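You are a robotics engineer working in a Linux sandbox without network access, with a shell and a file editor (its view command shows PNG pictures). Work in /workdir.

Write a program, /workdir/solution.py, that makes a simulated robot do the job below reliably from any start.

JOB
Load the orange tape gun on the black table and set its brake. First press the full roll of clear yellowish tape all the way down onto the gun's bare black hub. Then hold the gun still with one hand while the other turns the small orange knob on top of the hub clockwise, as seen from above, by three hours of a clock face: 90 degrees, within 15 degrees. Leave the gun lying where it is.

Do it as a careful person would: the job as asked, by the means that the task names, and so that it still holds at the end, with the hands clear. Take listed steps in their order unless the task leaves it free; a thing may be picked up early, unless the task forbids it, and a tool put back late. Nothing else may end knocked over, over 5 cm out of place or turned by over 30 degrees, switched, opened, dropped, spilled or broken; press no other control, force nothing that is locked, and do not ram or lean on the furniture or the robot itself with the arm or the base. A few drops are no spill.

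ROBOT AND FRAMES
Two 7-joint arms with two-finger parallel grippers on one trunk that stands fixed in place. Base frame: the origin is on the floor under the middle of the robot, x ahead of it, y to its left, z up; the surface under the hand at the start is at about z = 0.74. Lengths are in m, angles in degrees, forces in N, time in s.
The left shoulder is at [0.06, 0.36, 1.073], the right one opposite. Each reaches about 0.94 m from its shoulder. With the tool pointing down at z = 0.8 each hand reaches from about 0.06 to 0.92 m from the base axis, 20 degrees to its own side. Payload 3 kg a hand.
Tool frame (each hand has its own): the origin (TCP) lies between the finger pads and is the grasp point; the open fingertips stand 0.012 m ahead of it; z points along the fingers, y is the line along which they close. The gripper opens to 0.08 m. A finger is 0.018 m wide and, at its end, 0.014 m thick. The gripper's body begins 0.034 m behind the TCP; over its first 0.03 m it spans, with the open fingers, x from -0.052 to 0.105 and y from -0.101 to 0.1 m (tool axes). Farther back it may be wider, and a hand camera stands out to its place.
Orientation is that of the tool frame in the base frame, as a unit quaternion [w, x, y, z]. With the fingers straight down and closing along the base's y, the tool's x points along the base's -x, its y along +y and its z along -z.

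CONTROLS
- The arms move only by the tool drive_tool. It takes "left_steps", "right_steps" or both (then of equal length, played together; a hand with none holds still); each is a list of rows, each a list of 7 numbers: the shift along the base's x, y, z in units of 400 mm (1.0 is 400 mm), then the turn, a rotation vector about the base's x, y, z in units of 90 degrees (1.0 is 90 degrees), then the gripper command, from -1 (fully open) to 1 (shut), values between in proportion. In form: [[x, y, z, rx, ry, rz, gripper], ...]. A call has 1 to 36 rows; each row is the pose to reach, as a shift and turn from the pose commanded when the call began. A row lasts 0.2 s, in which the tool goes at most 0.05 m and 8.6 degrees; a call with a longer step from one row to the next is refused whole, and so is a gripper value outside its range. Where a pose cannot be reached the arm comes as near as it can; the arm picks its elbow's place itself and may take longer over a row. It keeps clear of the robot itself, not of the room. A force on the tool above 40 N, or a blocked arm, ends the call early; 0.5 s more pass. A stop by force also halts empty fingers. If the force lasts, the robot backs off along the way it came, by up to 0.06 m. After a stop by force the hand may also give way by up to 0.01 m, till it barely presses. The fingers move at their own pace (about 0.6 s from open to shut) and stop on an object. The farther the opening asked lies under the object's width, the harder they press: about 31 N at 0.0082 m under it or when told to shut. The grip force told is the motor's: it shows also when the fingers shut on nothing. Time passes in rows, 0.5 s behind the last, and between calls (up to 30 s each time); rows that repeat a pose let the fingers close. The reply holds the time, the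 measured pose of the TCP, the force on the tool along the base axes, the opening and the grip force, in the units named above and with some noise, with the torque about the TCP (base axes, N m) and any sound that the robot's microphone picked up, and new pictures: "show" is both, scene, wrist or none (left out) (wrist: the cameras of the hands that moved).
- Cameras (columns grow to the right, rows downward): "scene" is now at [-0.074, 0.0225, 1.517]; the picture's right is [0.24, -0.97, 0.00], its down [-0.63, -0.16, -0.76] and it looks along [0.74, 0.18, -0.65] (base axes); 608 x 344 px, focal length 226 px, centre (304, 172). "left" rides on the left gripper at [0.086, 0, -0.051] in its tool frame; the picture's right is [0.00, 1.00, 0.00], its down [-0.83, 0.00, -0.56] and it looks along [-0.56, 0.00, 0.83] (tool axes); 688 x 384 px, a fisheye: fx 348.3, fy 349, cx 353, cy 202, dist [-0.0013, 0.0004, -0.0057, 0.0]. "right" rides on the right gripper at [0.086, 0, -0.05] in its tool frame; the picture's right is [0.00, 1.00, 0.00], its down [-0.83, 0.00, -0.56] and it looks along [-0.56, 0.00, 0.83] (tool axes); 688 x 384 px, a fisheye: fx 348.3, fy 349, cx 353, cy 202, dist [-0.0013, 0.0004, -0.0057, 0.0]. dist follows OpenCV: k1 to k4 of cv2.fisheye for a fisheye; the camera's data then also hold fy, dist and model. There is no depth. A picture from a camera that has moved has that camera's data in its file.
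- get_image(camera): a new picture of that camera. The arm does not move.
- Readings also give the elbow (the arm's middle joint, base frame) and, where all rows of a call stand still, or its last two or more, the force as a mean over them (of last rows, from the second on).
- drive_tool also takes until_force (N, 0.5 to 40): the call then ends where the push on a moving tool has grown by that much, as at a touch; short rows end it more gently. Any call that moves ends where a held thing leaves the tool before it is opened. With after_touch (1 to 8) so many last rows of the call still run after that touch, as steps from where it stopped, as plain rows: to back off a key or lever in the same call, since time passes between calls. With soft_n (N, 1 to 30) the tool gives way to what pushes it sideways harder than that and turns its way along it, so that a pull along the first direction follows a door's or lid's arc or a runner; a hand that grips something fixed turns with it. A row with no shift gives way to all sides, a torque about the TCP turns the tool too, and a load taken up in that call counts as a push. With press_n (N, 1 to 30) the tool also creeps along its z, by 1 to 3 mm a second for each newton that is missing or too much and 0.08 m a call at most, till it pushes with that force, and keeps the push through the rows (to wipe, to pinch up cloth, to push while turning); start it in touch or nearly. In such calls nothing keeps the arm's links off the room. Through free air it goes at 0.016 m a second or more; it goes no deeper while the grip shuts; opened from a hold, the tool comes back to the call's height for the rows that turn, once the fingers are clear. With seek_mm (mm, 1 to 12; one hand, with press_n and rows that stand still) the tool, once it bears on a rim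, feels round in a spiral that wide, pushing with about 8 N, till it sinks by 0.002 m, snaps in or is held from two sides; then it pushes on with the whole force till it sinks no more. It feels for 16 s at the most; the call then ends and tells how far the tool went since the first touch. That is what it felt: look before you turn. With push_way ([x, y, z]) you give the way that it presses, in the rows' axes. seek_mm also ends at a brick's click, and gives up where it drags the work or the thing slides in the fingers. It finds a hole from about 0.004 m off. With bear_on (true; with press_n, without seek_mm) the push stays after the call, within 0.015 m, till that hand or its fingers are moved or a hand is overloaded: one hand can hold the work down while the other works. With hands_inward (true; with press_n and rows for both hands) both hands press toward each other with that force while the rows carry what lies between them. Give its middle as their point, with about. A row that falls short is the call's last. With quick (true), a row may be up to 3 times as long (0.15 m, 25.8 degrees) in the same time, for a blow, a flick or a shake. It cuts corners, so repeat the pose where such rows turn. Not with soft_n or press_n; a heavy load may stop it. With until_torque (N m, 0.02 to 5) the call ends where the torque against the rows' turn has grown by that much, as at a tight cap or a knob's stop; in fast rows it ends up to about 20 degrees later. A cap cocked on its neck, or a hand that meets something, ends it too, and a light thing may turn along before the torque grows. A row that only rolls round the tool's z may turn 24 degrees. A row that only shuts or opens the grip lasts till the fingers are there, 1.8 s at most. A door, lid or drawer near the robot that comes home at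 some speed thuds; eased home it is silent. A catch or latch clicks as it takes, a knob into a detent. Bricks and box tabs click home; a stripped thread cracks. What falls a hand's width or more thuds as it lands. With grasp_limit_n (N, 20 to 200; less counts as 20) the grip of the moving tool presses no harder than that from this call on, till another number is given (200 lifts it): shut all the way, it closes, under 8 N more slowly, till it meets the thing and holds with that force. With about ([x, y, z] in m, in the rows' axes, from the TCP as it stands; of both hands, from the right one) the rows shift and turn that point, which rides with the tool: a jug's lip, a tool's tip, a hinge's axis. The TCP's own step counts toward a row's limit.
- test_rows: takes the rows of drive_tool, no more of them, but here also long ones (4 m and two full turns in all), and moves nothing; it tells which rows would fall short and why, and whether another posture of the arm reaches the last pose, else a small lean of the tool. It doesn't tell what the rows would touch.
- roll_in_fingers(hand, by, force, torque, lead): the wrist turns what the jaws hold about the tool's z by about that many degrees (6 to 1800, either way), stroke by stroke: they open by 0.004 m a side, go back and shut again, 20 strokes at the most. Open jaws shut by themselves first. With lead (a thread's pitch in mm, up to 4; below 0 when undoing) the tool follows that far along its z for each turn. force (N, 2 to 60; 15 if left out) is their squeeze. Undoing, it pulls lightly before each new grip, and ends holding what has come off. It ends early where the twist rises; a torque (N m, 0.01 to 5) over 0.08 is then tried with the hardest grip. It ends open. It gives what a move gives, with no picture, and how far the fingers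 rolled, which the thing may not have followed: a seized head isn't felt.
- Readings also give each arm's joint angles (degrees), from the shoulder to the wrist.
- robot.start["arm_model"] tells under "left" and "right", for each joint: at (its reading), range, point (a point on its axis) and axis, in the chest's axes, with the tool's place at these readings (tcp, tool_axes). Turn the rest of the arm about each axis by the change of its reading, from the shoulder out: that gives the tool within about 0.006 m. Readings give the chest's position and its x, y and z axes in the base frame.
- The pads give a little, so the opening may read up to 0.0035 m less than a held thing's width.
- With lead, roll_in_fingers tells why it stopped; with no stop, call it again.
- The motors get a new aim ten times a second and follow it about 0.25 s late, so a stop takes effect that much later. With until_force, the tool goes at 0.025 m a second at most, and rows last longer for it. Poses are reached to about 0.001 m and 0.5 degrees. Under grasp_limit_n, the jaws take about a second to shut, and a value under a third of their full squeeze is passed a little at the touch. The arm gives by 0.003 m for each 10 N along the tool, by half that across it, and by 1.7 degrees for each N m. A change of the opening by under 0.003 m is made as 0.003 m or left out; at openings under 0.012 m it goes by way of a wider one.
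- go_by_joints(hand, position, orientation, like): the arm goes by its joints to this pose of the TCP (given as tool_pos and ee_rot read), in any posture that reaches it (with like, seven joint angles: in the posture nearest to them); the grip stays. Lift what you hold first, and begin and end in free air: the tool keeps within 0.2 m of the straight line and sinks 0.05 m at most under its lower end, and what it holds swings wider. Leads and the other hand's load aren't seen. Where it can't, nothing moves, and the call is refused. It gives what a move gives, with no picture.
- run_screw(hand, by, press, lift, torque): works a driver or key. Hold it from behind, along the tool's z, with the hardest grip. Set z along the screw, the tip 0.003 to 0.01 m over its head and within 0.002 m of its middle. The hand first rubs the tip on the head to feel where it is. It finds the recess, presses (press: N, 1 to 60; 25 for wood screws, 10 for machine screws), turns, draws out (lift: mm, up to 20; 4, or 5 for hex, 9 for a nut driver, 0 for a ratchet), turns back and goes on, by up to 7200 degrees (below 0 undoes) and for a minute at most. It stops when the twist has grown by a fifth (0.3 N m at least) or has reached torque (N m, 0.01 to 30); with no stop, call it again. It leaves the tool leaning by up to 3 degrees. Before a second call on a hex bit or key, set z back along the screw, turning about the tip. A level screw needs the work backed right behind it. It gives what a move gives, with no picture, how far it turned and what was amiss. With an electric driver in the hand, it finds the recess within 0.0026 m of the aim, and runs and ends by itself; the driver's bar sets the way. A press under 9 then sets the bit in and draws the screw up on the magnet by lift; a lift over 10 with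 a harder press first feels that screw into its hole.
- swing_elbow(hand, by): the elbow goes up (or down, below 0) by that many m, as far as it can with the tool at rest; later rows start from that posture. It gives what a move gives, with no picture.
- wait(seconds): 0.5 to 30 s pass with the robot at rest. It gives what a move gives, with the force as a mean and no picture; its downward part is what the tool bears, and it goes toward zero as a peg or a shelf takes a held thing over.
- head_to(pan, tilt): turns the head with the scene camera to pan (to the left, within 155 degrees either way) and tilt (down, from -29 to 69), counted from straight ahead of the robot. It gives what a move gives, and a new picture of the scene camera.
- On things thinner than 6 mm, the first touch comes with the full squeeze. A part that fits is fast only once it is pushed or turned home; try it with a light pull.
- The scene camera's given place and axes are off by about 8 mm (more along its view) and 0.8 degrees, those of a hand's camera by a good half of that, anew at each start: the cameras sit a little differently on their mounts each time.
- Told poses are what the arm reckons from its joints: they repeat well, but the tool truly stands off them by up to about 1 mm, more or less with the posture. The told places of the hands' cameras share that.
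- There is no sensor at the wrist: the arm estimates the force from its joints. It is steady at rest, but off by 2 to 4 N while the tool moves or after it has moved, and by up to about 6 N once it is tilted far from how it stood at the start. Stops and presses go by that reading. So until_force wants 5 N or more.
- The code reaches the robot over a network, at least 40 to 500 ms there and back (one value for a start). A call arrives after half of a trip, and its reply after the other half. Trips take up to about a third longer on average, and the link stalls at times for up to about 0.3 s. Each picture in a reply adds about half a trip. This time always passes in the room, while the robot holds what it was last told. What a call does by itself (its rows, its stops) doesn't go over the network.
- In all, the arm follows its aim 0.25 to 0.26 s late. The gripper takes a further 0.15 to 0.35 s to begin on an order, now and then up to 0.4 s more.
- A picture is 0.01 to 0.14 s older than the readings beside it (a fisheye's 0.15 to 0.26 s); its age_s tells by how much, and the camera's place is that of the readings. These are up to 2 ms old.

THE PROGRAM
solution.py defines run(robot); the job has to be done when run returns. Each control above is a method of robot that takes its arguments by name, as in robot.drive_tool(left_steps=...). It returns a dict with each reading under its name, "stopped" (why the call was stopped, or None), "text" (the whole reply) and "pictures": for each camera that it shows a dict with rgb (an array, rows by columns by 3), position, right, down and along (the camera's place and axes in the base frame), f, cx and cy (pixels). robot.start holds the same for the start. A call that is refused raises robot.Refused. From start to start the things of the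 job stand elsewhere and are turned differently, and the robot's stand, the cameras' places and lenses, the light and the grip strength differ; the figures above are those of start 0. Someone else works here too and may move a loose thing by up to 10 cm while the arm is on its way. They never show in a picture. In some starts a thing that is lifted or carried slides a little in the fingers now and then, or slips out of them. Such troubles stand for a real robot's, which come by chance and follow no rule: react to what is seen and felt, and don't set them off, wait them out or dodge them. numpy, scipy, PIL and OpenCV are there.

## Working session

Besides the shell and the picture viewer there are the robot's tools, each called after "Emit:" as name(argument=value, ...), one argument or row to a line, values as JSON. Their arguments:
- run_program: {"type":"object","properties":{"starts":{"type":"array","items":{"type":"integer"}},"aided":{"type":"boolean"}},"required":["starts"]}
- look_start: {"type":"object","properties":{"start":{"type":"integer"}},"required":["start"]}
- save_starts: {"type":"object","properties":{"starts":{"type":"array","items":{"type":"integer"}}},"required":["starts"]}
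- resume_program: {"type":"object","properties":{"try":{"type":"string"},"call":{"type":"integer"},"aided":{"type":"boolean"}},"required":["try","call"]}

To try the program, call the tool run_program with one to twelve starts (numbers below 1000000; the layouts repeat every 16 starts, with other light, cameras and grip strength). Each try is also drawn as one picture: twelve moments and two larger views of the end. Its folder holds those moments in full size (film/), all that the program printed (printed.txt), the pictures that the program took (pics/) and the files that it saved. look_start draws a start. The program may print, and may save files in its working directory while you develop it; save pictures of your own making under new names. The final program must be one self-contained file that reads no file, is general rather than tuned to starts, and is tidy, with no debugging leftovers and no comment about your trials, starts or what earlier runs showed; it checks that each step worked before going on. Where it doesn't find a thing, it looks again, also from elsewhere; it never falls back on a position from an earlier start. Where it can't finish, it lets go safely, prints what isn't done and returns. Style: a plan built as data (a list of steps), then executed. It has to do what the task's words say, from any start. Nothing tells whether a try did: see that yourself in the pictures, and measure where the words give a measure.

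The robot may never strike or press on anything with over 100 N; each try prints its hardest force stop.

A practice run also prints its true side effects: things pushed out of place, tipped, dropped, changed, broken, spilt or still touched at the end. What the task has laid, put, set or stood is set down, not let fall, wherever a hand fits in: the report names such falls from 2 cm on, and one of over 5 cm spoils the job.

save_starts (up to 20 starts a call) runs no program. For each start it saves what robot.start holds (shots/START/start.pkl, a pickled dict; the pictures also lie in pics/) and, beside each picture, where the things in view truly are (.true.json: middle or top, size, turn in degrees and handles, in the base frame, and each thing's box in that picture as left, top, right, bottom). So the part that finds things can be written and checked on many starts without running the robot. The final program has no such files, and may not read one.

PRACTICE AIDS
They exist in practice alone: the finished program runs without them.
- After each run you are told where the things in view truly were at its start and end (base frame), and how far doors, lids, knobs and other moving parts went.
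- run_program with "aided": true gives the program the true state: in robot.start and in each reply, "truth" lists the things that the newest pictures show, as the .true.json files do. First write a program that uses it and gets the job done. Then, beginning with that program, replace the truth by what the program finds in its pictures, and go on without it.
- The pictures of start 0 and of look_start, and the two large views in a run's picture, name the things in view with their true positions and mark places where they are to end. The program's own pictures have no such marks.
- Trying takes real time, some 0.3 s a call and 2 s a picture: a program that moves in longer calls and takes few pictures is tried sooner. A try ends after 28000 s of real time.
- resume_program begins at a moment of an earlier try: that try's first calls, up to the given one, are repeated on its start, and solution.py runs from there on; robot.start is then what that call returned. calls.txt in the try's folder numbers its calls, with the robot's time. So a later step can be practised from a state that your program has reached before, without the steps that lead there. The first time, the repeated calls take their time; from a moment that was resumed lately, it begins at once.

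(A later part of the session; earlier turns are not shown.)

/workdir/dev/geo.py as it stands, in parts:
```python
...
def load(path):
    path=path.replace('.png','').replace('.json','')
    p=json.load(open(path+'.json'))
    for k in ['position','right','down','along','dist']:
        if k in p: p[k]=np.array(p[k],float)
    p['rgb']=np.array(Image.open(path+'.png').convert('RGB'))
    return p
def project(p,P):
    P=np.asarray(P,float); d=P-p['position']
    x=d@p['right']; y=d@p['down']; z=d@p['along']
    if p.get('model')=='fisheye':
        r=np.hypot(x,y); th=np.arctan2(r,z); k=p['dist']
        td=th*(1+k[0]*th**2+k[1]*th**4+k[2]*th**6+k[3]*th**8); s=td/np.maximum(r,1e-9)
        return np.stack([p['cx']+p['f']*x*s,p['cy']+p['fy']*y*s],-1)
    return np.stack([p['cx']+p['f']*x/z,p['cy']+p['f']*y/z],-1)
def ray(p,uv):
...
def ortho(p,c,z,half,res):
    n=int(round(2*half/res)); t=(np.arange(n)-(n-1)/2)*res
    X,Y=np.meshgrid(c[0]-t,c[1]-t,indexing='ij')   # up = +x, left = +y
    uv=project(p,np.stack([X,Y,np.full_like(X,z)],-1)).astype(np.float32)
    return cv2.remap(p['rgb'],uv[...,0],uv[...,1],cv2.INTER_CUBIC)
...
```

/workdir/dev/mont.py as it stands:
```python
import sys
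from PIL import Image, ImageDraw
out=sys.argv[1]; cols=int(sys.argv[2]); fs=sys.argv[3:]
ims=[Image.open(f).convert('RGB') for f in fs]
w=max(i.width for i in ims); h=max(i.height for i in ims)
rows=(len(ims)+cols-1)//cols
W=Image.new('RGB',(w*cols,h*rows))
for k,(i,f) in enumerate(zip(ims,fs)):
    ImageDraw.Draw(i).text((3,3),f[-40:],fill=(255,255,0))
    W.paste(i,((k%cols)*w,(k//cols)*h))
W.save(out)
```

View /workdir/dev/a.png

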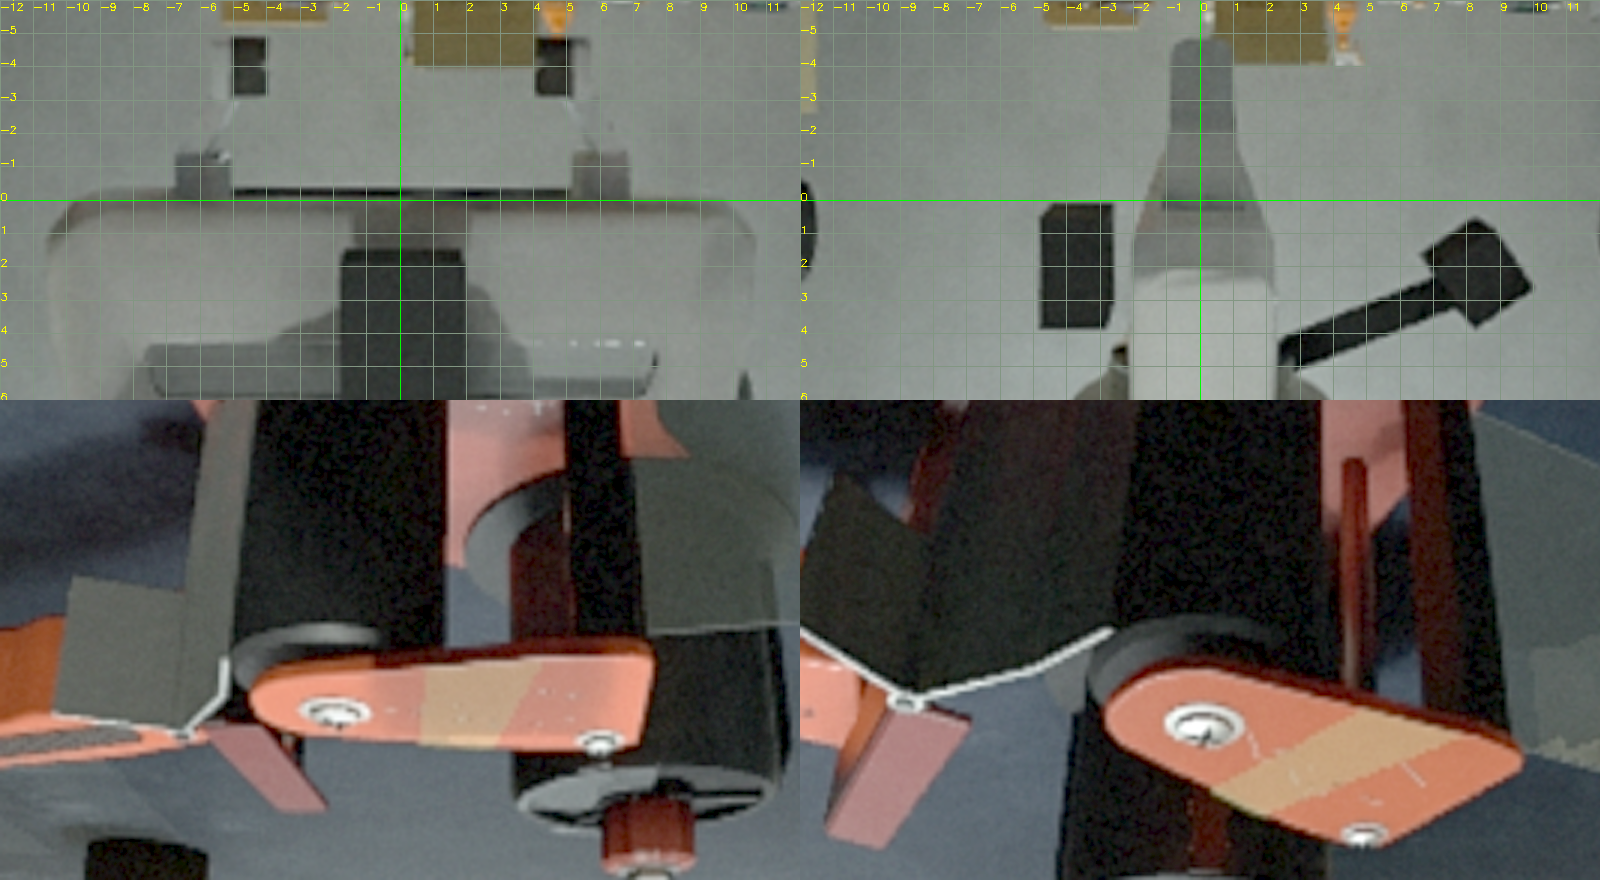

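```bash
cd /workdir; cat > dev/calib0.py <<'E'
import sys; sys.path.insert(0,'dev')
from geo import *
from scipy.optimize import least_squares
from scipy.spatial.transform import Rotation as Rot
from scipy.ndimage import gaussian_filter1d, map_coordinates
def corr(p,x):
    A=np.stack([p['right'],p['down'],p['along']],1)
    U,_,V=np.linalg.svd(A); A=U@V
    q=dict(p); q['position']=p['position']+A@x[:3]
    B=A@Rot.from_rotvec(x[3:6]).as_matrix()
    q['right'],q['down'],q['along']=B.T
    return q
def onplane(p,uv,z):
    d=ray(p,uv); return p['position']+d*((z-p['position'][2])/d[...,2])[...,None]
def edges(p,c,z,r,feat,sign,win):
    a=np.linspace(0,2*np.pi,90,endpoint=False); t=np.arange(-win,win,0.0001)
    n=np.stack([np.cos(a),np.sin(a),0*a],1)
    P=np.array([c[0],c[1],z])+n[:,None]*(r+t)[None,:,None]
    uv=project(p,P); v=map_coordinates(feat,[uv[...,1],uv[...,0]],order=1,mode='nearest')
    g=sign*gaussian_filter1d(v,4,axis=1,order=1); k=g.argmax(1)
    ok=(k>2)&(k<len(t)-3)&(g.max(1)>0.3*np.median(g.max(1)))
    return uv[np.arange(90),k][ok]
if __name__=='__main__':
    d='runs/003_start1/pics/'
    R=[load(d+n+'_right') for n in ['003','006','008','011','013']]
    K=[load(d+n+'_right') for n in ['016','018','021','023','025','028','037']]
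    x=np.zeros(6+3+3+3+1); x[6:9]=[0.547,-0.162,0.812]; x[9:12]=[0.597,0.072,0.831]; x[12:16]=[0.038,0.042,0.057,0.0087]
    def lum(p): return p['rgb'].astype(float).mean(2)
    def yel(p): f=p['rgb'].astype(float); return (f[...,0]+f[...,1])/2-f[...,2]
    def red(p): f=p['rgb'].astype(float); return (f[...,0]-f[...,1:].mean(2))/(f.sum(2)+30)
    for it,win in enumerate([0.012,0.006,0.003,0.002,0.0015]):
        obs=[]
        for p in R:
            q=corr(p,x)
            obs.append((p,6,12,edges(q,x[6:8],x[8],x[12],lum(p),1,win)))
            if it>1: obs.append((p,6,13,edges(q,x[6:8],x[8],x[13],p['rgb'][...,2].astype(float),-1,win)))
            if it>1: obs.append((p,6,14,edges(q,x[6:8],x[8],x[14],yel(p),-1,win)))
        if it>1:
            for p in K[:4]: obs.append((p,9,15,edges(corr(p,x),x[9:11],x[11],x[15],red(p),1,win)))
        def res(x,split=False):
            o=[(np.linalg.norm(onplane(corr(p,x),uv,x[i+2])[:,:2]-x[i:i+2],axis=1)-x[j])/0.0004 for p,i,j,uv in obs]
            if split: return o
            return np.concatenate(o+[x[:3]/0.004,x[3:6]/0.01,[(x[8]-0.812)/0.0001,(x[11]-0.831)/0.01],(x[9:11]-[0.597,0.072])/0.02,[(x[13]-0.042)/0.01,(x[14]-0.057)/0.01,(x[15]-0.0087)/0.01]])
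        x=least_squares(res,x,loss='soft_l1',x_scale=0.001).x
        print(x[:3].round(4),np.degrees(x[3:6]).round(2),x[6:].round(4))
    print([round(float(np.median(np.abs(o)))*0.4,2) for o in res(x,True)])
    np.save('dev/x003.npy',x)
E
python3 dev/calib0.py
```

```text
[-0.0015  0.0048  0.0054] [-0.33  0.13  0.23] [ 0.5474 -0.1621  0.812   0.597   0.072   0.831   0.0379  0.042   0.057
  0.0087]
[-0.0015  0.0049  0.0052] [-0.31  0.11  0.35] [ 0.5473 -0.1621  0.812   0.597   0.072   0.831   0.0379  0.042   0.057
  0.0087]
[-0.0013  0.0056  0.0035] [-0.25  0.28 -0.55] [ 0.5473 -0.162   0.812   0.5971  0.0721  0.8308  0.0383  0.0424  0.058
  0.0079]
[-0.0013  0.0055  0.0036] [-0.27  0.29 -0.59] [ 0.5473 -0.1621  0.812   0.5971  0.0721  0.8307  0.0383  0.0424  0.058
  0.0079]
[-0.0013  0.0055  0.0036] [-0.27  0.28 -0.58] [ 0.5473 -0.1621  0.812   0.5971  0.0721  0.8307  0.0383  0.0424  0.058
  0.0079]
[0.1, 0.2, 0.1, 0.1, 0.1, 0.1, 0.1, 0.1, 0.09, 0.1, 0.1, 0.1, 0.1, 0.2, 0.1, 0.35, 0.2, 0.2, 0.2]
```

```bash
cd /workdir; cat > dev/meas.py <<'E'
import sys; sys.path.insert(0,'dev')
from calib0 import *
x=np.load('dev/x003.npy'); d='runs/003_start1/pics/'
V={n:corr(load(d+n+'_right'),x) for n in ['016','018','021','023','025','028','030','032','035','037']}
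for n in ['008','010','017']: V['a'+n]=corr(load('runs/002_start1/pics/'+n+'_right'),x)
hub=np.array([0.5971,0.0721])
def sweep(c,half,names,zs,f):
    out=[]
    for z in zs:
        ims=[f(ortho(V[n],hub+c,z,half,0.0004).astype(float)) for n in names]
        ims=[(i-i.mean())/i.std() for i in ims]
        out.append(np.mean([(a*b).mean() for i,a in enumerate(ims) for b in ims[:i]]))
    k=int(np.argmax(out)); return round(zs[k],4),round(out[k],2)
red=lambda f:(f[...,0]-f[...,1:].mean(2))/(f.sum(2)+30)
lum=lambda f:cv2.Laplacian(cv2.GaussianBlur(np.log(f.mean(2)+10),(0,0),2),cv2.CV_64F)
if __name__=='__main__':
    print('insert',sweep([0.16,0.007],0.03,['018','021','023','a017','a010'],np.arange(0.78,0.81,0.0005),red))
    print('cheek',sweep([0.045,-0.098],0.018,['021','023','025','028','037'],np.arange(0.81,0.83,0.0005),red))
    print('cheekbig',sweep([0.045,-0.098],0.035,['021','023','025','028','037','035'],np.arange(0.81,0.83,0.0005),lambda f:np.minimum(f[...,0],120)))
    print('hubtop',sweep([0.0,0.026],0.01,['016','018','021','023','025'],np.arange(0.79,0.82,0.0005),lum))
    def grid(n,c,z,half,res):
        im=gam(ortho(V[n],hub+c,z,half,res),0.7).copy(); m=(im.shape[0]-1)/2
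        for k in range(-30,30):
            y=int(round(m-(k*0.01-c[0])/res)); xx=int(round(m-(k*0.01-c[1])/res))
            cv2.line(im,(0,y),(2000,y),(60,160,60),1); cv2.putText(im,str(k),(2,y),0,0.4,(255,255,0))
            cv2.line(im,(xx,0),(xx,2000),(60,160,60),1); cv2.putText(im,str(k),(xx,10),0,0.4,(255,255,0))
        return im
    a=[grid('025',[0.05,-0.095],0.8225,0.05,0.00015625),grid('037',[0.05,-0.095],0.8225,0.05,0.00015625),grid('018',[0,0],0.830,0.04,0.000125)]
    b=[grid('018',[0.155,0.005],0.795,0.064,0.0002),grid('023',[0.155,0.005],0.795,0.064,0.0002),grid('018',[0,0],0.807,0.04,0.000125)]
    Image.fromarray(np.vstack([np.hstack(a),np.hstack(b)])).save('dev/a.png')
E
python3 dev/meas.py
```

```text
insert (np.float64(0.7905), np.float64(0.62))
cheek (np.float64(0.8255), np.float64(0.8))
cheekbig (np.float64(0.8245), np.float64(0.77))
hubtop (np.float64(0.813), np.float64(0.61))
```

View /workdir/dev/a.png

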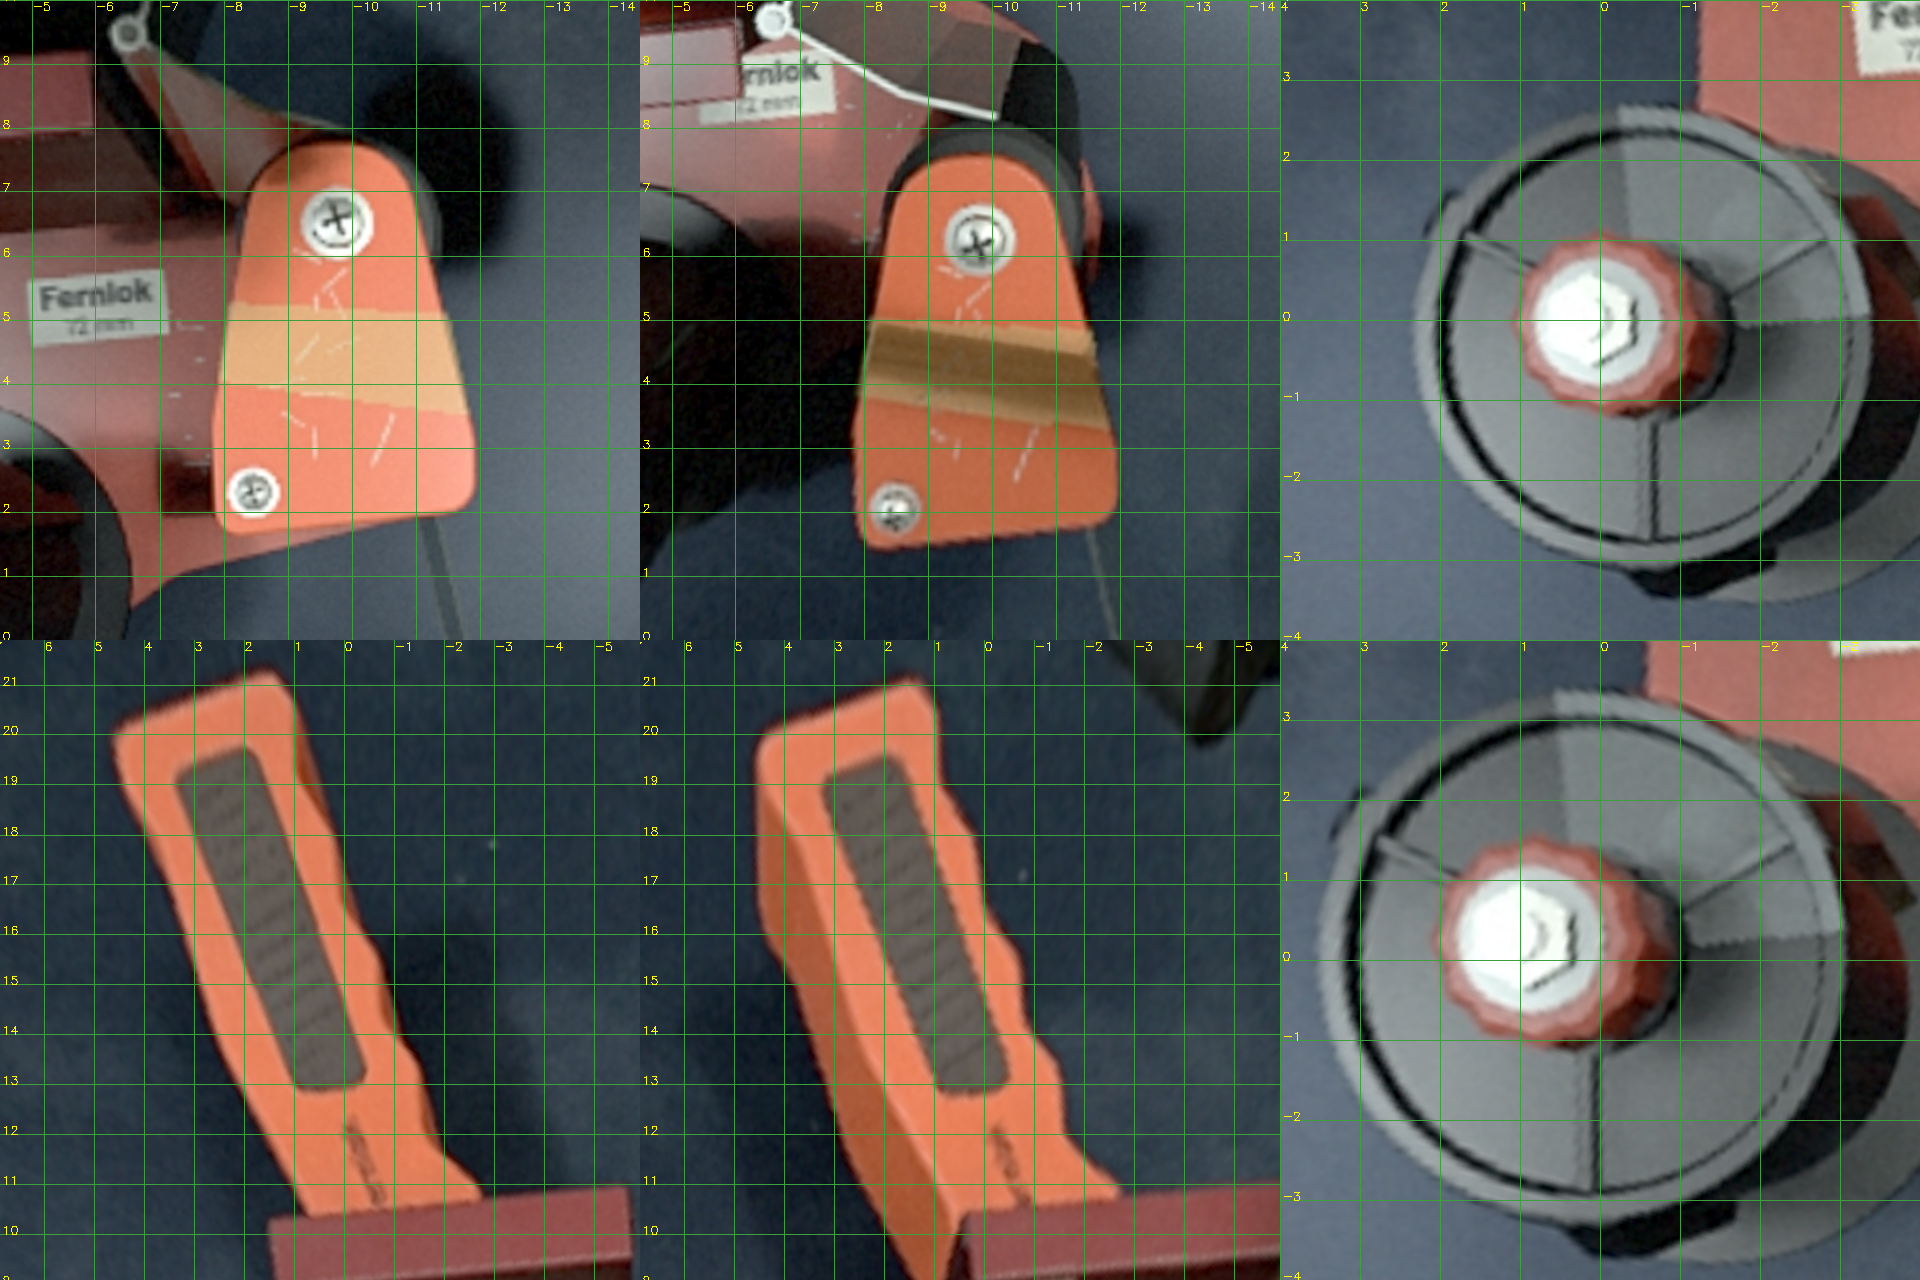

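```bash
cd /workdir; cat > dev/meas2.py <<'E'
import sys; sys.path.insert(0,'dev')
from meas import *
def grid(n,c,z,half,res,g=0.7):
    im=gam(ortho(V[n],hub+c,z,half,res),g).copy(); m=(im.shape[0]-1)/2
    for k in range(-30,30):
        y=int(round(m-(k*0.01-c[0])/res)); xx=int(round(m-(k*0.01-c[1])/res))
        cv2.line(im,(0,y),(2000,y),(60,160,60),1); cv2.putText(im,str(k),(2,y),0,0.4,(255,255,0))
        cv2.line(im,(xx,0),(xx,2000),(60,160,60),1); cv2.putText(im,str(k),(xx,10),0,0.4,(255,255,0))
    cv2.putText(im,f'{n} {z}',(200,30),0,0.6,(255,255,255))
    return im
c=[0.055,-0.095]
a=[grid(n,c,0.8248,0.064,0.0002,0.5) for n in ['025','037','035']]
b=[grid(n,c,0.818,0.064,0.0002,0.5) for n in ['025','037','035']]
cc=[grid('018',[0.155,0.005],0.7925,0.064,0.0002),grid('023',[0.155,0.005],0.7925,0.064,0.0002),grid('021',[0,0],0.812,0.04,0.000125)]
Image.fromarray(np.vstack([np.hstack(a),np.hstack(b),np.hstack(cc)])).save('dev/a.png')
E
python3 dev/meas2.py
```

```text
(no output)
```

View /workdir/dev/a.png

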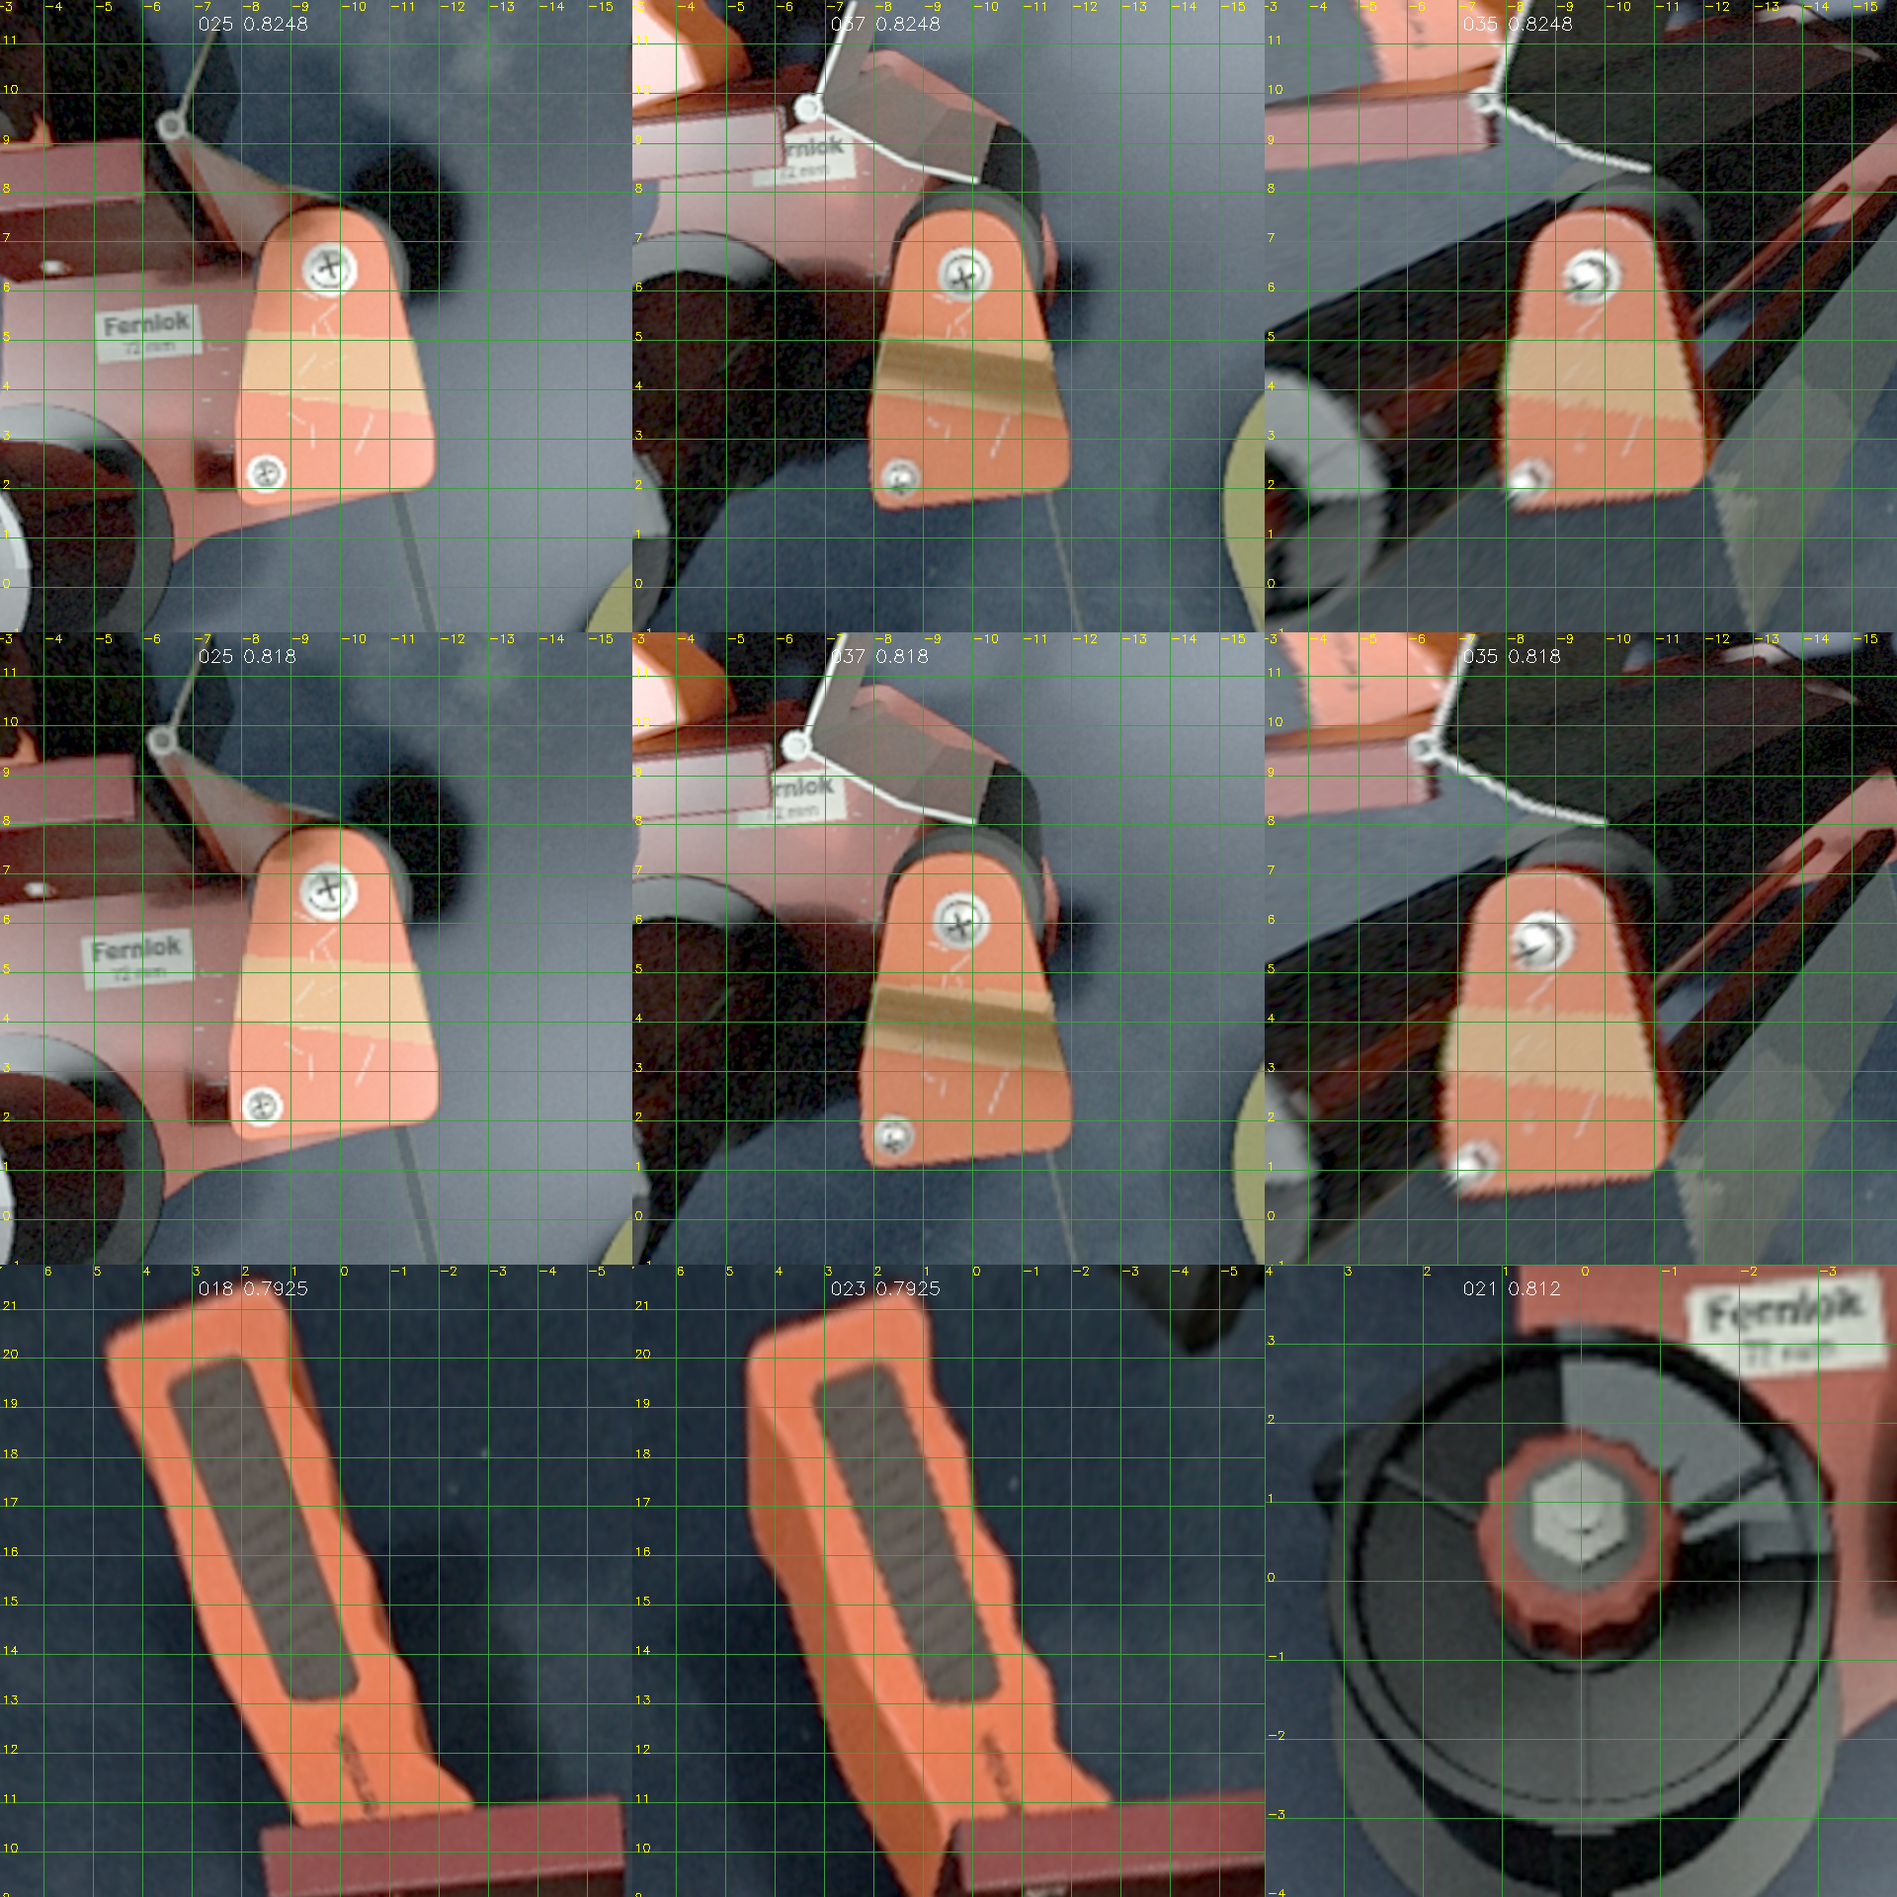

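```bash
cd /workdir; cat > dev/base2.py <<'E'
import numpy as np, cv2, math
from scipy.spatial.transform import Rotation as Rot
DOWN = np.diag([-1.0, 1.0, -1.0])
SH={'left':np.array([0.06,0.36]),'right':np.array([0.06,-0.36])}
def axes(yaw,tilt): return Rot.from_euler('ZY',[yaw,tilt],degrees=True).as_matrix()@DOWN
def quat_mat(q): return Rot.from_quat([q[1], q[2], q[3], q[0]]).as_matrix()
def u(a): return np.array([math.cos(math.radians(a)),math.sin(math.radians(a)),0])
def az(h,p): return math.degrees(math.atan2(p[1]-SH[h][1],p[0]-SH[h][0]))
class Arm:
    def __init__(s,b,h): s.b=b; s.h=h; s.yaw=0; s.tilt=0; s.open=0.08
    def read(s,k): return s.b.last[s.h+'_'+k]
    @property
    def pos(s): return np.array(s.read('tool_pos'))
    @property
    def rot(s): return quat_mat(s.read('ee_rot'))
    def drive(s,rows,**kw):
        s.b.last=s.b.r.drive_tool(**{s.h+'_steps':[[float(v) for v in r] for r in rows]},**kw)
        if s.b.last['stopped']: print('stopped:',s.b.last['stopped'])
        return s.b.last
    def rows(s,p,yaw,tilt,n,pivot=None):
        p0,R0=s.pos,s.rot; E=Rot.from_matrix(R0@axes(s.yaw,s.tilt).T).as_rotvec()
        out=[]
        for i in range(1,n+1):
            t=i/n; R=Rot.from_rotvec(E*(1-t)).as_matrix()@axes(s.yaw+(yaw-s.yaw)*t,s.tilt+(tilt-s.tilt)*t)
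            out.append([*((p-p0)*t/0.4),*(Rot.from_matrix(R@R0.T).as_rotvec(degrees=True)/90),1-s.open/0.04])
        return out
    def move(s,p=None,yaw=None,tilt=None,step=0.04,turn=7.5,open=None,hold=1,**kw):
        p=s.pos if p is None else np.array(p,float); yaw=s.yaw if yaw is None else yaw; tilt=s.tilt if tilt is None else tilt
        if open is not None: s.open=open
        n=max(1,math.ceil(np.linalg.norm(p-s.pos)/step),math.ceil(math.hypot(yaw-s.yaw,tilt-s.tilt)/turn))
        if n>34 or abs(yaw-s.yaw)>150:
            s.move((p+s.pos)/2,(yaw+s.yaw)/2,(tilt+s.tilt)/2,step,turn,hold=0,**kw)
            return s.move(p,yaw,tilt,step,turn,hold=hold,**kw)
        rows=s.rows(p,yaw,tilt,n); s.yaw,s.tilt=yaw,tilt
        return s.drive(rows+[rows[-1]]*hold,**kw)
    def grip(s,w,**kw):
        s.open=w; return s.drive([[0,0,0,0,0,0,1-w/0.04]]*3,**kw)
    def say(s,t):
        L=s.b.last
        print(f"{t}: t={L['time']} {s.h} {s.read('tool_pos')} F={s.read('wrist_force')} M={s.read('moment')} w={s.read('width')} g={s.read('grip_force')} q={s.read('joint angles')}", [l for l in L['text'].split('\n') if not l.startswith(('time','left','right','chest','head'))])
class Bot:
    def __init__(s,r): s.r=r; s.last=r.start; s.L=Arm(s,'left'); s.R=Arm(s,'right')
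    def pic(s,h): s.rep=s.r.get_image(camera=h); return s.rep['pictures'][h]
def truth(rep, name):
    for t in rep['truth']:
        if t['name'] == name: return t
E
cat dev/base2.py > solution.py; cat >> solution.py <<'E'
def run(robot):
    b=Bot(robot); L,R=b.L,b.R
    hub=np.array(truth(robot.start,'orange gun brake knob')['centre'])*[1,1,0]
    roll=np.array(truth(robot.start,'clear tape roll')['centre'])*[1,1,0]
    Z=np.array([0,0,1.0])
    R.move([0.42,-0.48,1.1])
    a=az('left',roll); g=roll-0.048*u(a)
    L.move(g+0.93*Z,a-90,open=0.055); L.say('hover'); b.pic('left')
    print(truth(b.rep,'clear tape roll'))
    roll=np.array(truth(b.rep,'clear tape roll')['centre'])*[1,1,0]; g=roll-0.048*u(a)
    L.move(g+0.84*Z); L.say('pre'); b.pic('left')
    L.move(g+0.804*Z,until_force=8); L.say('down'); b.pic('left')
    L.grip(0); L.say('gripped'); b.pic('left')
    L.move(g+0.905*Z,step=0.02,hold=3); L.say('lifted'); b.pic('left'); print(truth(b.rep,'clear tape roll'))
    a=az('left',hub); g=hub-0.048*u(a)
    L.move(g+0.91*Z-0.1*u(a),a-90,step=0.025); L.say('near'); b.pic('left'); print(truth(b.rep,'clear tape roll'))
    L.move(g+0.91*Z,step=0.025); L.move(g+0.905*Z); L.say('over'); b.pic('left'); print(truth(b.rep,'clear tape roll'))
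    for z in [0.88,0.87,0.86,0.85,0.84,0.83]:
        r=L.move(g+z*Z,until_force=12,hold=2); L.say('in %.3f'%z)
        if r['stopped']: break
    b.pic('left'); print(truth(b.rep,'clear tape roll'))
    L.grip(0.028); L.say('released'); b.pic('left'); print(truth(b.rep,'clear tape roll'))
    L.move(g+0.9*Z,step=0.015); L.move(hub+0.9*Z,-90,open=0.08); b.pic('left'); print(truth(b.rep,'clear tape roll'))
    r=L.move(hub+0.825*Z,until_force=8); L.say('touch')
    r=L.move(hub+0.815*Z,until_force=25); L.say('press')
    L.move(hub+0.93*Z); L.say('up'); b.pic('left'); print(truth(b.rep,'clear tape roll'))
    L.move(hub+[-0.03,0.2,1.0])
    R.move(hub+[0.047,-0.16,0.92],94,-45); R.say('hold hover'); b.pic('right')
E
```

```text
(no output)
```

Emit:
run_program(
  starts=[7],
  aided=true,
)

```text
start 7: the program ran to its end; ended at 54 s after 35 calls; force stops 0; side effects: none; picture: runs/004_start7/film.png
truly, at the start (base frame, m): clear tape roll middle [0.674, -0.091, 0.776], turned -81.0 degrees; orange tape gun hub top [0.747, 0.122, 0.746], turned -90.0 degrees; orange tape gun middle [0.837, 0.084, 0.782], turned -90.0 degrees; orange gun brake knob middle [0.747, 0.122, 0.823], turned to 0.0 degrees (shut 0.0, open 180.0); clear tape end middle [0.662, -0.035, 0.776], turned to 0.0 degrees (shut 0.0, open 140.0); eighth clear tape length middle [0.684, -0.034, 0.776], turned to 0.0 degrees (shut 0.0, open 140.0); seventh clear tape length middle [0.704, -0.042, 0.776], turned to 0.0 degrees (shut 0.0, open 140.0); orange gun wiper middle [0.746, 0.004, 0.782], turned to 0.0 degrees (shut -20.0, open 50.0); orange gun hub spring middle [0.765, 0.153, 0.778], slid to -0.0 (shut 0.0, open 0.004); orange gun roller middle [0.811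, 0.024, 0.782], turned to -0.0 degrees (shut 0.0, open 360.0); orange gun hub middle [0.747, 0.121, 0.777], turned to -0.0 degrees (shut 0.0, open 360.0)
truly, at the end (base frame, m): clear tape roll middle [0.629, -0.063, 0.776], turned -85.0 degrees; orange tape gun hub top [0.747, 0.122, 0.746], turned -90.0 degrees; orange tape gun middle [0.837, 0.084, 0.782], turned -90.0 degrees; orange gun brake knob middle [0.747, 0.122, 0.823], turned to 0.0 degrees (shut 0.0, open 180.0); orange gun wiper middle [0.746, 0.004, 0.782], turned to 0.0 degrees (shut -20.0, open 50.0); orange gun roller middle [0.811, 0.024, 0.782], turned to -0.0 degrees (shut 0.0, open 360.0); orange gun tape guide middle [0.838, 0.042, 0.786], turned to -0.2 degrees (shut 0.0, open 38.0); fifth clear tape length middle [0.685, -0.051, 0.776], turned to 0.0 degrees (shut 0.0, open 140.0); fourth clear tape length middle [0.686, -0.072, 0.776], turned to 0.0 degrees (shut 0.0, open 140.0); sixth clear tape length middle [0.677, -0.031, 0.776], turned to 0.0 degrees (shut 0.0, open 140.0); third clear tape length middle [0.679, -0.092, 0.776], turned to 0.0 degrees (shut 0.0, open 140.0); seventh clear tape length middle [0.662, -0.016, 0.776], turned to -0.0 degrees (shut 0.0, open 140.0); second clear tape length middle [0.664, -0.108, 0.776], turned to 0.0 degrees (shut 0.0, open 140.0); eighth clear tape length middle [0.643, -0.007, 0.776], turned to -0.0 degrees (shut 0.0, open 140.0); orange gun hub middle [0.747, 0.121, 0.777], turned to -0.0 degrees (shut 0.0, open 360.0); clear tape end middle [0.621, -0.006, 0.776], turned to 0.0 degrees (shut 0.0, open 140.0)
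truly, parts that move: orange gun brake knob turns from 0 (shut) to 180 (open) degrees: 0 at the start, 0 to 0 on the way, 0 at the end; clear tape end turns from 0 (shut) to 140 (open) degrees: 0 at the start, 0 to 0 on the way, 0 at the end; eighth clear tape length turns from 0 (shut) to 140 (open) degrees: 0 at the start, 0 to 0 on the way, -0 at the end; seventh clear tape length turns from 0 (shut) to 140 (open) degrees: 0 at the start, 0 to 0 on the way, -0 at the end; orange gun wiper turns from -20 (shut) to 50 (open) degrees: 0 at the start, 0 to 0 on the way, 0 at the end; orange gun hub spring slides from 0 (shut) to 4 (open) mm: -0 at the start, -0 to -0 on the way, -0 at the end; orange gun roller turns from 0 (shut) to 360 (open) degrees: -0 at the start, -0 to -0 on the way, -0 at the end; orange gun hub turns from 0 (shut) to 360 (open) degrees: -0 at the start, -0 to -0 on the way, -0 at the end
375, 0.9054] F=[1.0, 0.0, 0.5] M=[-0.02, 0.06, -0.02] w=0.0 g=23.3 q=[5.8, 34.2, 15.5, 96.1, -11.3, 51.2, -82.9] []
{'name': 'clear tape roll', 'centre': [0.629, -0.063, 0.776], 'size': [0.116, 0.116, 0.072], 'yaw': -85.0, 'tilt': 0, 'foot_top_z': [0.74, 0.812]}
in 0.880: t=25.8 left [0.7018, 0.1382, 0.8799] F=[0.8, 1.9, -2.0] M=[-0.18, 0.04, -0.05] w=0.0 g=22.4 q=[5.7, 36.6, 15.4, 96.3, -11.7, 48.6, -83.3] []
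in 0.870: t=27.3 left [0.7016, 0.1374, 0.87] F=[2.5, -1.3, -1.2] M=[0.12, 0.2, -0.07] w=0.0 g=22.1 q=[6.3, 37.4, 14.8, 96.4, -12.3, 47.7, -82.2] []
in 0.860: t=28.9 left [0.7016, 0.1374, 0.8601] F=[1.4, -0.3, 0.6] M=[-0.02, 0.11, -0.04] w=0.0 g=22.5 q=[6.4, 38.6, 14.7, 95.9, -12.6, 47.5, -82.6] []
in 0.850: t=30.4 left [0.7016, 0.1384, 0.8499] F=[-0.9, 0.1, -0.4] M=[-0.06, -0.1, -0.12] w=0.0 g=22.3 q=[6.4, 39.4, 14.5, 96.4, -13.0, 45.7, -82.4] []
in 0.840: t=32.0 left [0.7017, 0.1372, 0.8399] F=[2.2, 1.2, -0.2] M=[-0.17, 0.11, -0.07] w=0.0 g=22.6 q=[6.7, 40.4, 14.2, 96.3, -13.2, 44.8, -81.7] []
in 0.830: t=33.6 left [0.7016, 0.1381, 0.8302] F=[2.6, -1.4, -0.1] M=[0.08, 0.32, -0.06] w=0.0 g=22.9 q=[6.5, 41.5, 14.3, 96.1, -13.3, 44.1, -82.2] []
{'name': 'clear tape roll', 'centre': [0.629, -0.063, 0.776], 'size': [0.116, 0.116, 0.072], 'yaw': -85.0, 'tilt': 0, 'foot_top_z': [0.74, 0.812]}
released: t=35.7 left [0.7016, 0.1381, 0.8303] F=[2.6, -1.4, -0.1] M=[0.08, 0.33, -0.08] w=0.028 g=0.1 q=[6.5, 41.5, 14.3, 96.1, -13.3, 44.1, -82.2] []
{'name': 'clear tape roll', 'centre': [0.629, -0.063, 0.776], 'size': [0.116, 0.116, 0.072], 'yaw': -85.0, 'tilt': 0, 'foot_top_z': [0.74, 0.812]}
{'name': 'clear tape roll', 'centre': [0.629, -0.063, 0.776], 'size': [0.116, 0.116, 0.072], 'yaw': -85.0, 'tilt': 0, 'foot_top_z': [0.74, 0.812]}
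touch: t=44.0 left [0.747, 0.1217, 0.8257] F=[2.0, -0.3, -1.0] M=[0.01, 0.2, -0.01] w=0.08 g=0.1 q=[10.8, 49.8, 10.9, 80.8, -10.9, 50.6, -64.8] []
press: t=45.4 left [0.7474, 0.122, 0.8145] F=[0.5, -1.6, 0.2] M=[0.09, 0.09, -0.11] w=0.08 g=0.0 q=[10.8, 51.0, 10.8, 80.4, -11.1, 49.8, -65.2] []
up: t=46.9 left [0.7466, 0.1218, 0.9306] F=[0.3, 0.4, 0.2] M=[-0.13, 0.06, -0.14] w=0.08 g=0.1 q=[9.7, 40.6, 12.6, 80.7, -9.6, 59.6, -65.9] []
{'name': 'clear tape roll', 'centre': [0.629, -0.063, 0.776], 'size': [0.116, 0.116, 0.072], 'yaw': -85.0, 'tilt': 0, 'foot_top_z': [0.74, 0.812]}
hold hover: t=53.9 right [0.7939, -0.0382, 0.9201] F=[-1.6, 0.7, -0.3] M=[0.37, -0.14, -0.11] w=0.08 g=0.0 q=[14.1, 54.6, 2.7, 63.6, 48.8, 61.8, -102.7] []
```

```bash
cd /workdir; head -12 runs/004_start7/printed.txt | cut -c1-220; python3 dev/mont.py dev/a.png 3 $(ls runs/004_start7/pics/*.png | grep -v 000_ | head -6)
```

```text
hover: t=7.0 left [0.6355, -0.0625, 0.9301] F=[-1.1, -1.6, 0.3] M=[0.11, -0.12, -0.12] w=0.055 g=0.0 q=[20.3, 39.4, 20.5, 84.5, -14.7, 58.9, -82.3] []
{'name': 'clear tape roll', 'centre': [0.674, -0.091, 0.776], 'size': [0.116, 0.116, 0.072], 'yaw': -81.0, 'tilt': 0, 'foot_top_z': [0.74, 0.812]}
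pre: t=9.0 left [0.6349, -0.0624, 0.8392] F=[0.8, -0.1, 0.1] M=[0.03, 0.08, -0.11] w=0.055 g=0.1 q=[21.8, 46.8, 18.2, 85.9, -17.8, 49.9, -80.2] []
down: t=11.8 left [0.6354, -0.0624, 0.8046] F=[1.4, -1.5, -0.6] M=[0.06, 0.18, -0.11] w=0.055 g=0.1 q=[22.0, 50.7, 17.8, 84.6, -18.2, 47.6, -80.3] []
gripped: t=14.0 left [0.6354, -0.0624, 0.8048] F=[1.3, -0.8, 0.4] M=[-0.02, 0.26, -0.02] w=0.0206 g=29.7 q=[22.0, 50.6, 17.8, 84.8, -18.3, 47.4, -80.2] []
stopped: stopped in row 7 (left hand): the held thing left the tool; the commanded pose is now the measured one
lifted: t=16.3 left [0.6355, -0.0624, 0.9043] F=[-0.4, -0.8, -2.1] M=[0.04, 0.02, -0.17] w=0.0 g=22.7 q=[20.6, 41.3, 20.1, 85.4, -16.2, 56.2, -81.1] ['stopped in row 7 (left hand): the held thing left the tool; the comma
{'name': 'clear tape roll', 'centre': [0.629, -0.063, 0.776], 'size': [0.116, 0.116, 0.072], 'yaw': -85.0, 'tilt': 0, 'foot_top_z': [0.74, 0.812]}
near: t=19.7 left [0.6071, 0.1707, 0.9098] F=[0.7, -1.1, -1.6] M=[0.07, 0.09, -0.1] w=0.0 g=22.5 q=[2.2, 18.4, 17.3, 120.8, -8.2, 41.8, -84.5] []
{'name': 'clear tape roll', 'centre': [0.629, -0.063, 0.776], 'size': [0.116, 0.116, 0.072], 'yaw': -85.0, 'tilt': 0, 'foot_top_z': [0.74, 0.812]}
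over: t=23.2 left [0.7015, 0.1375, 0.9054] F=[1.0, 0.0, 0.5] M=[-0.02, 0.06, -0.02] w=0.0 g=23.3 q=[5.8, 34.2, 15.5, 96.1, -11.3, 51.2, -82.9] []
{'name': 'clear tape roll', 'centre': [0.629, -0.063, 0.776], 'size': [0.116, 0.116, 0.072], 'yaw': -85.0, 'tilt': 0, 'foot_top_z': [0.74, 0.812]}
```

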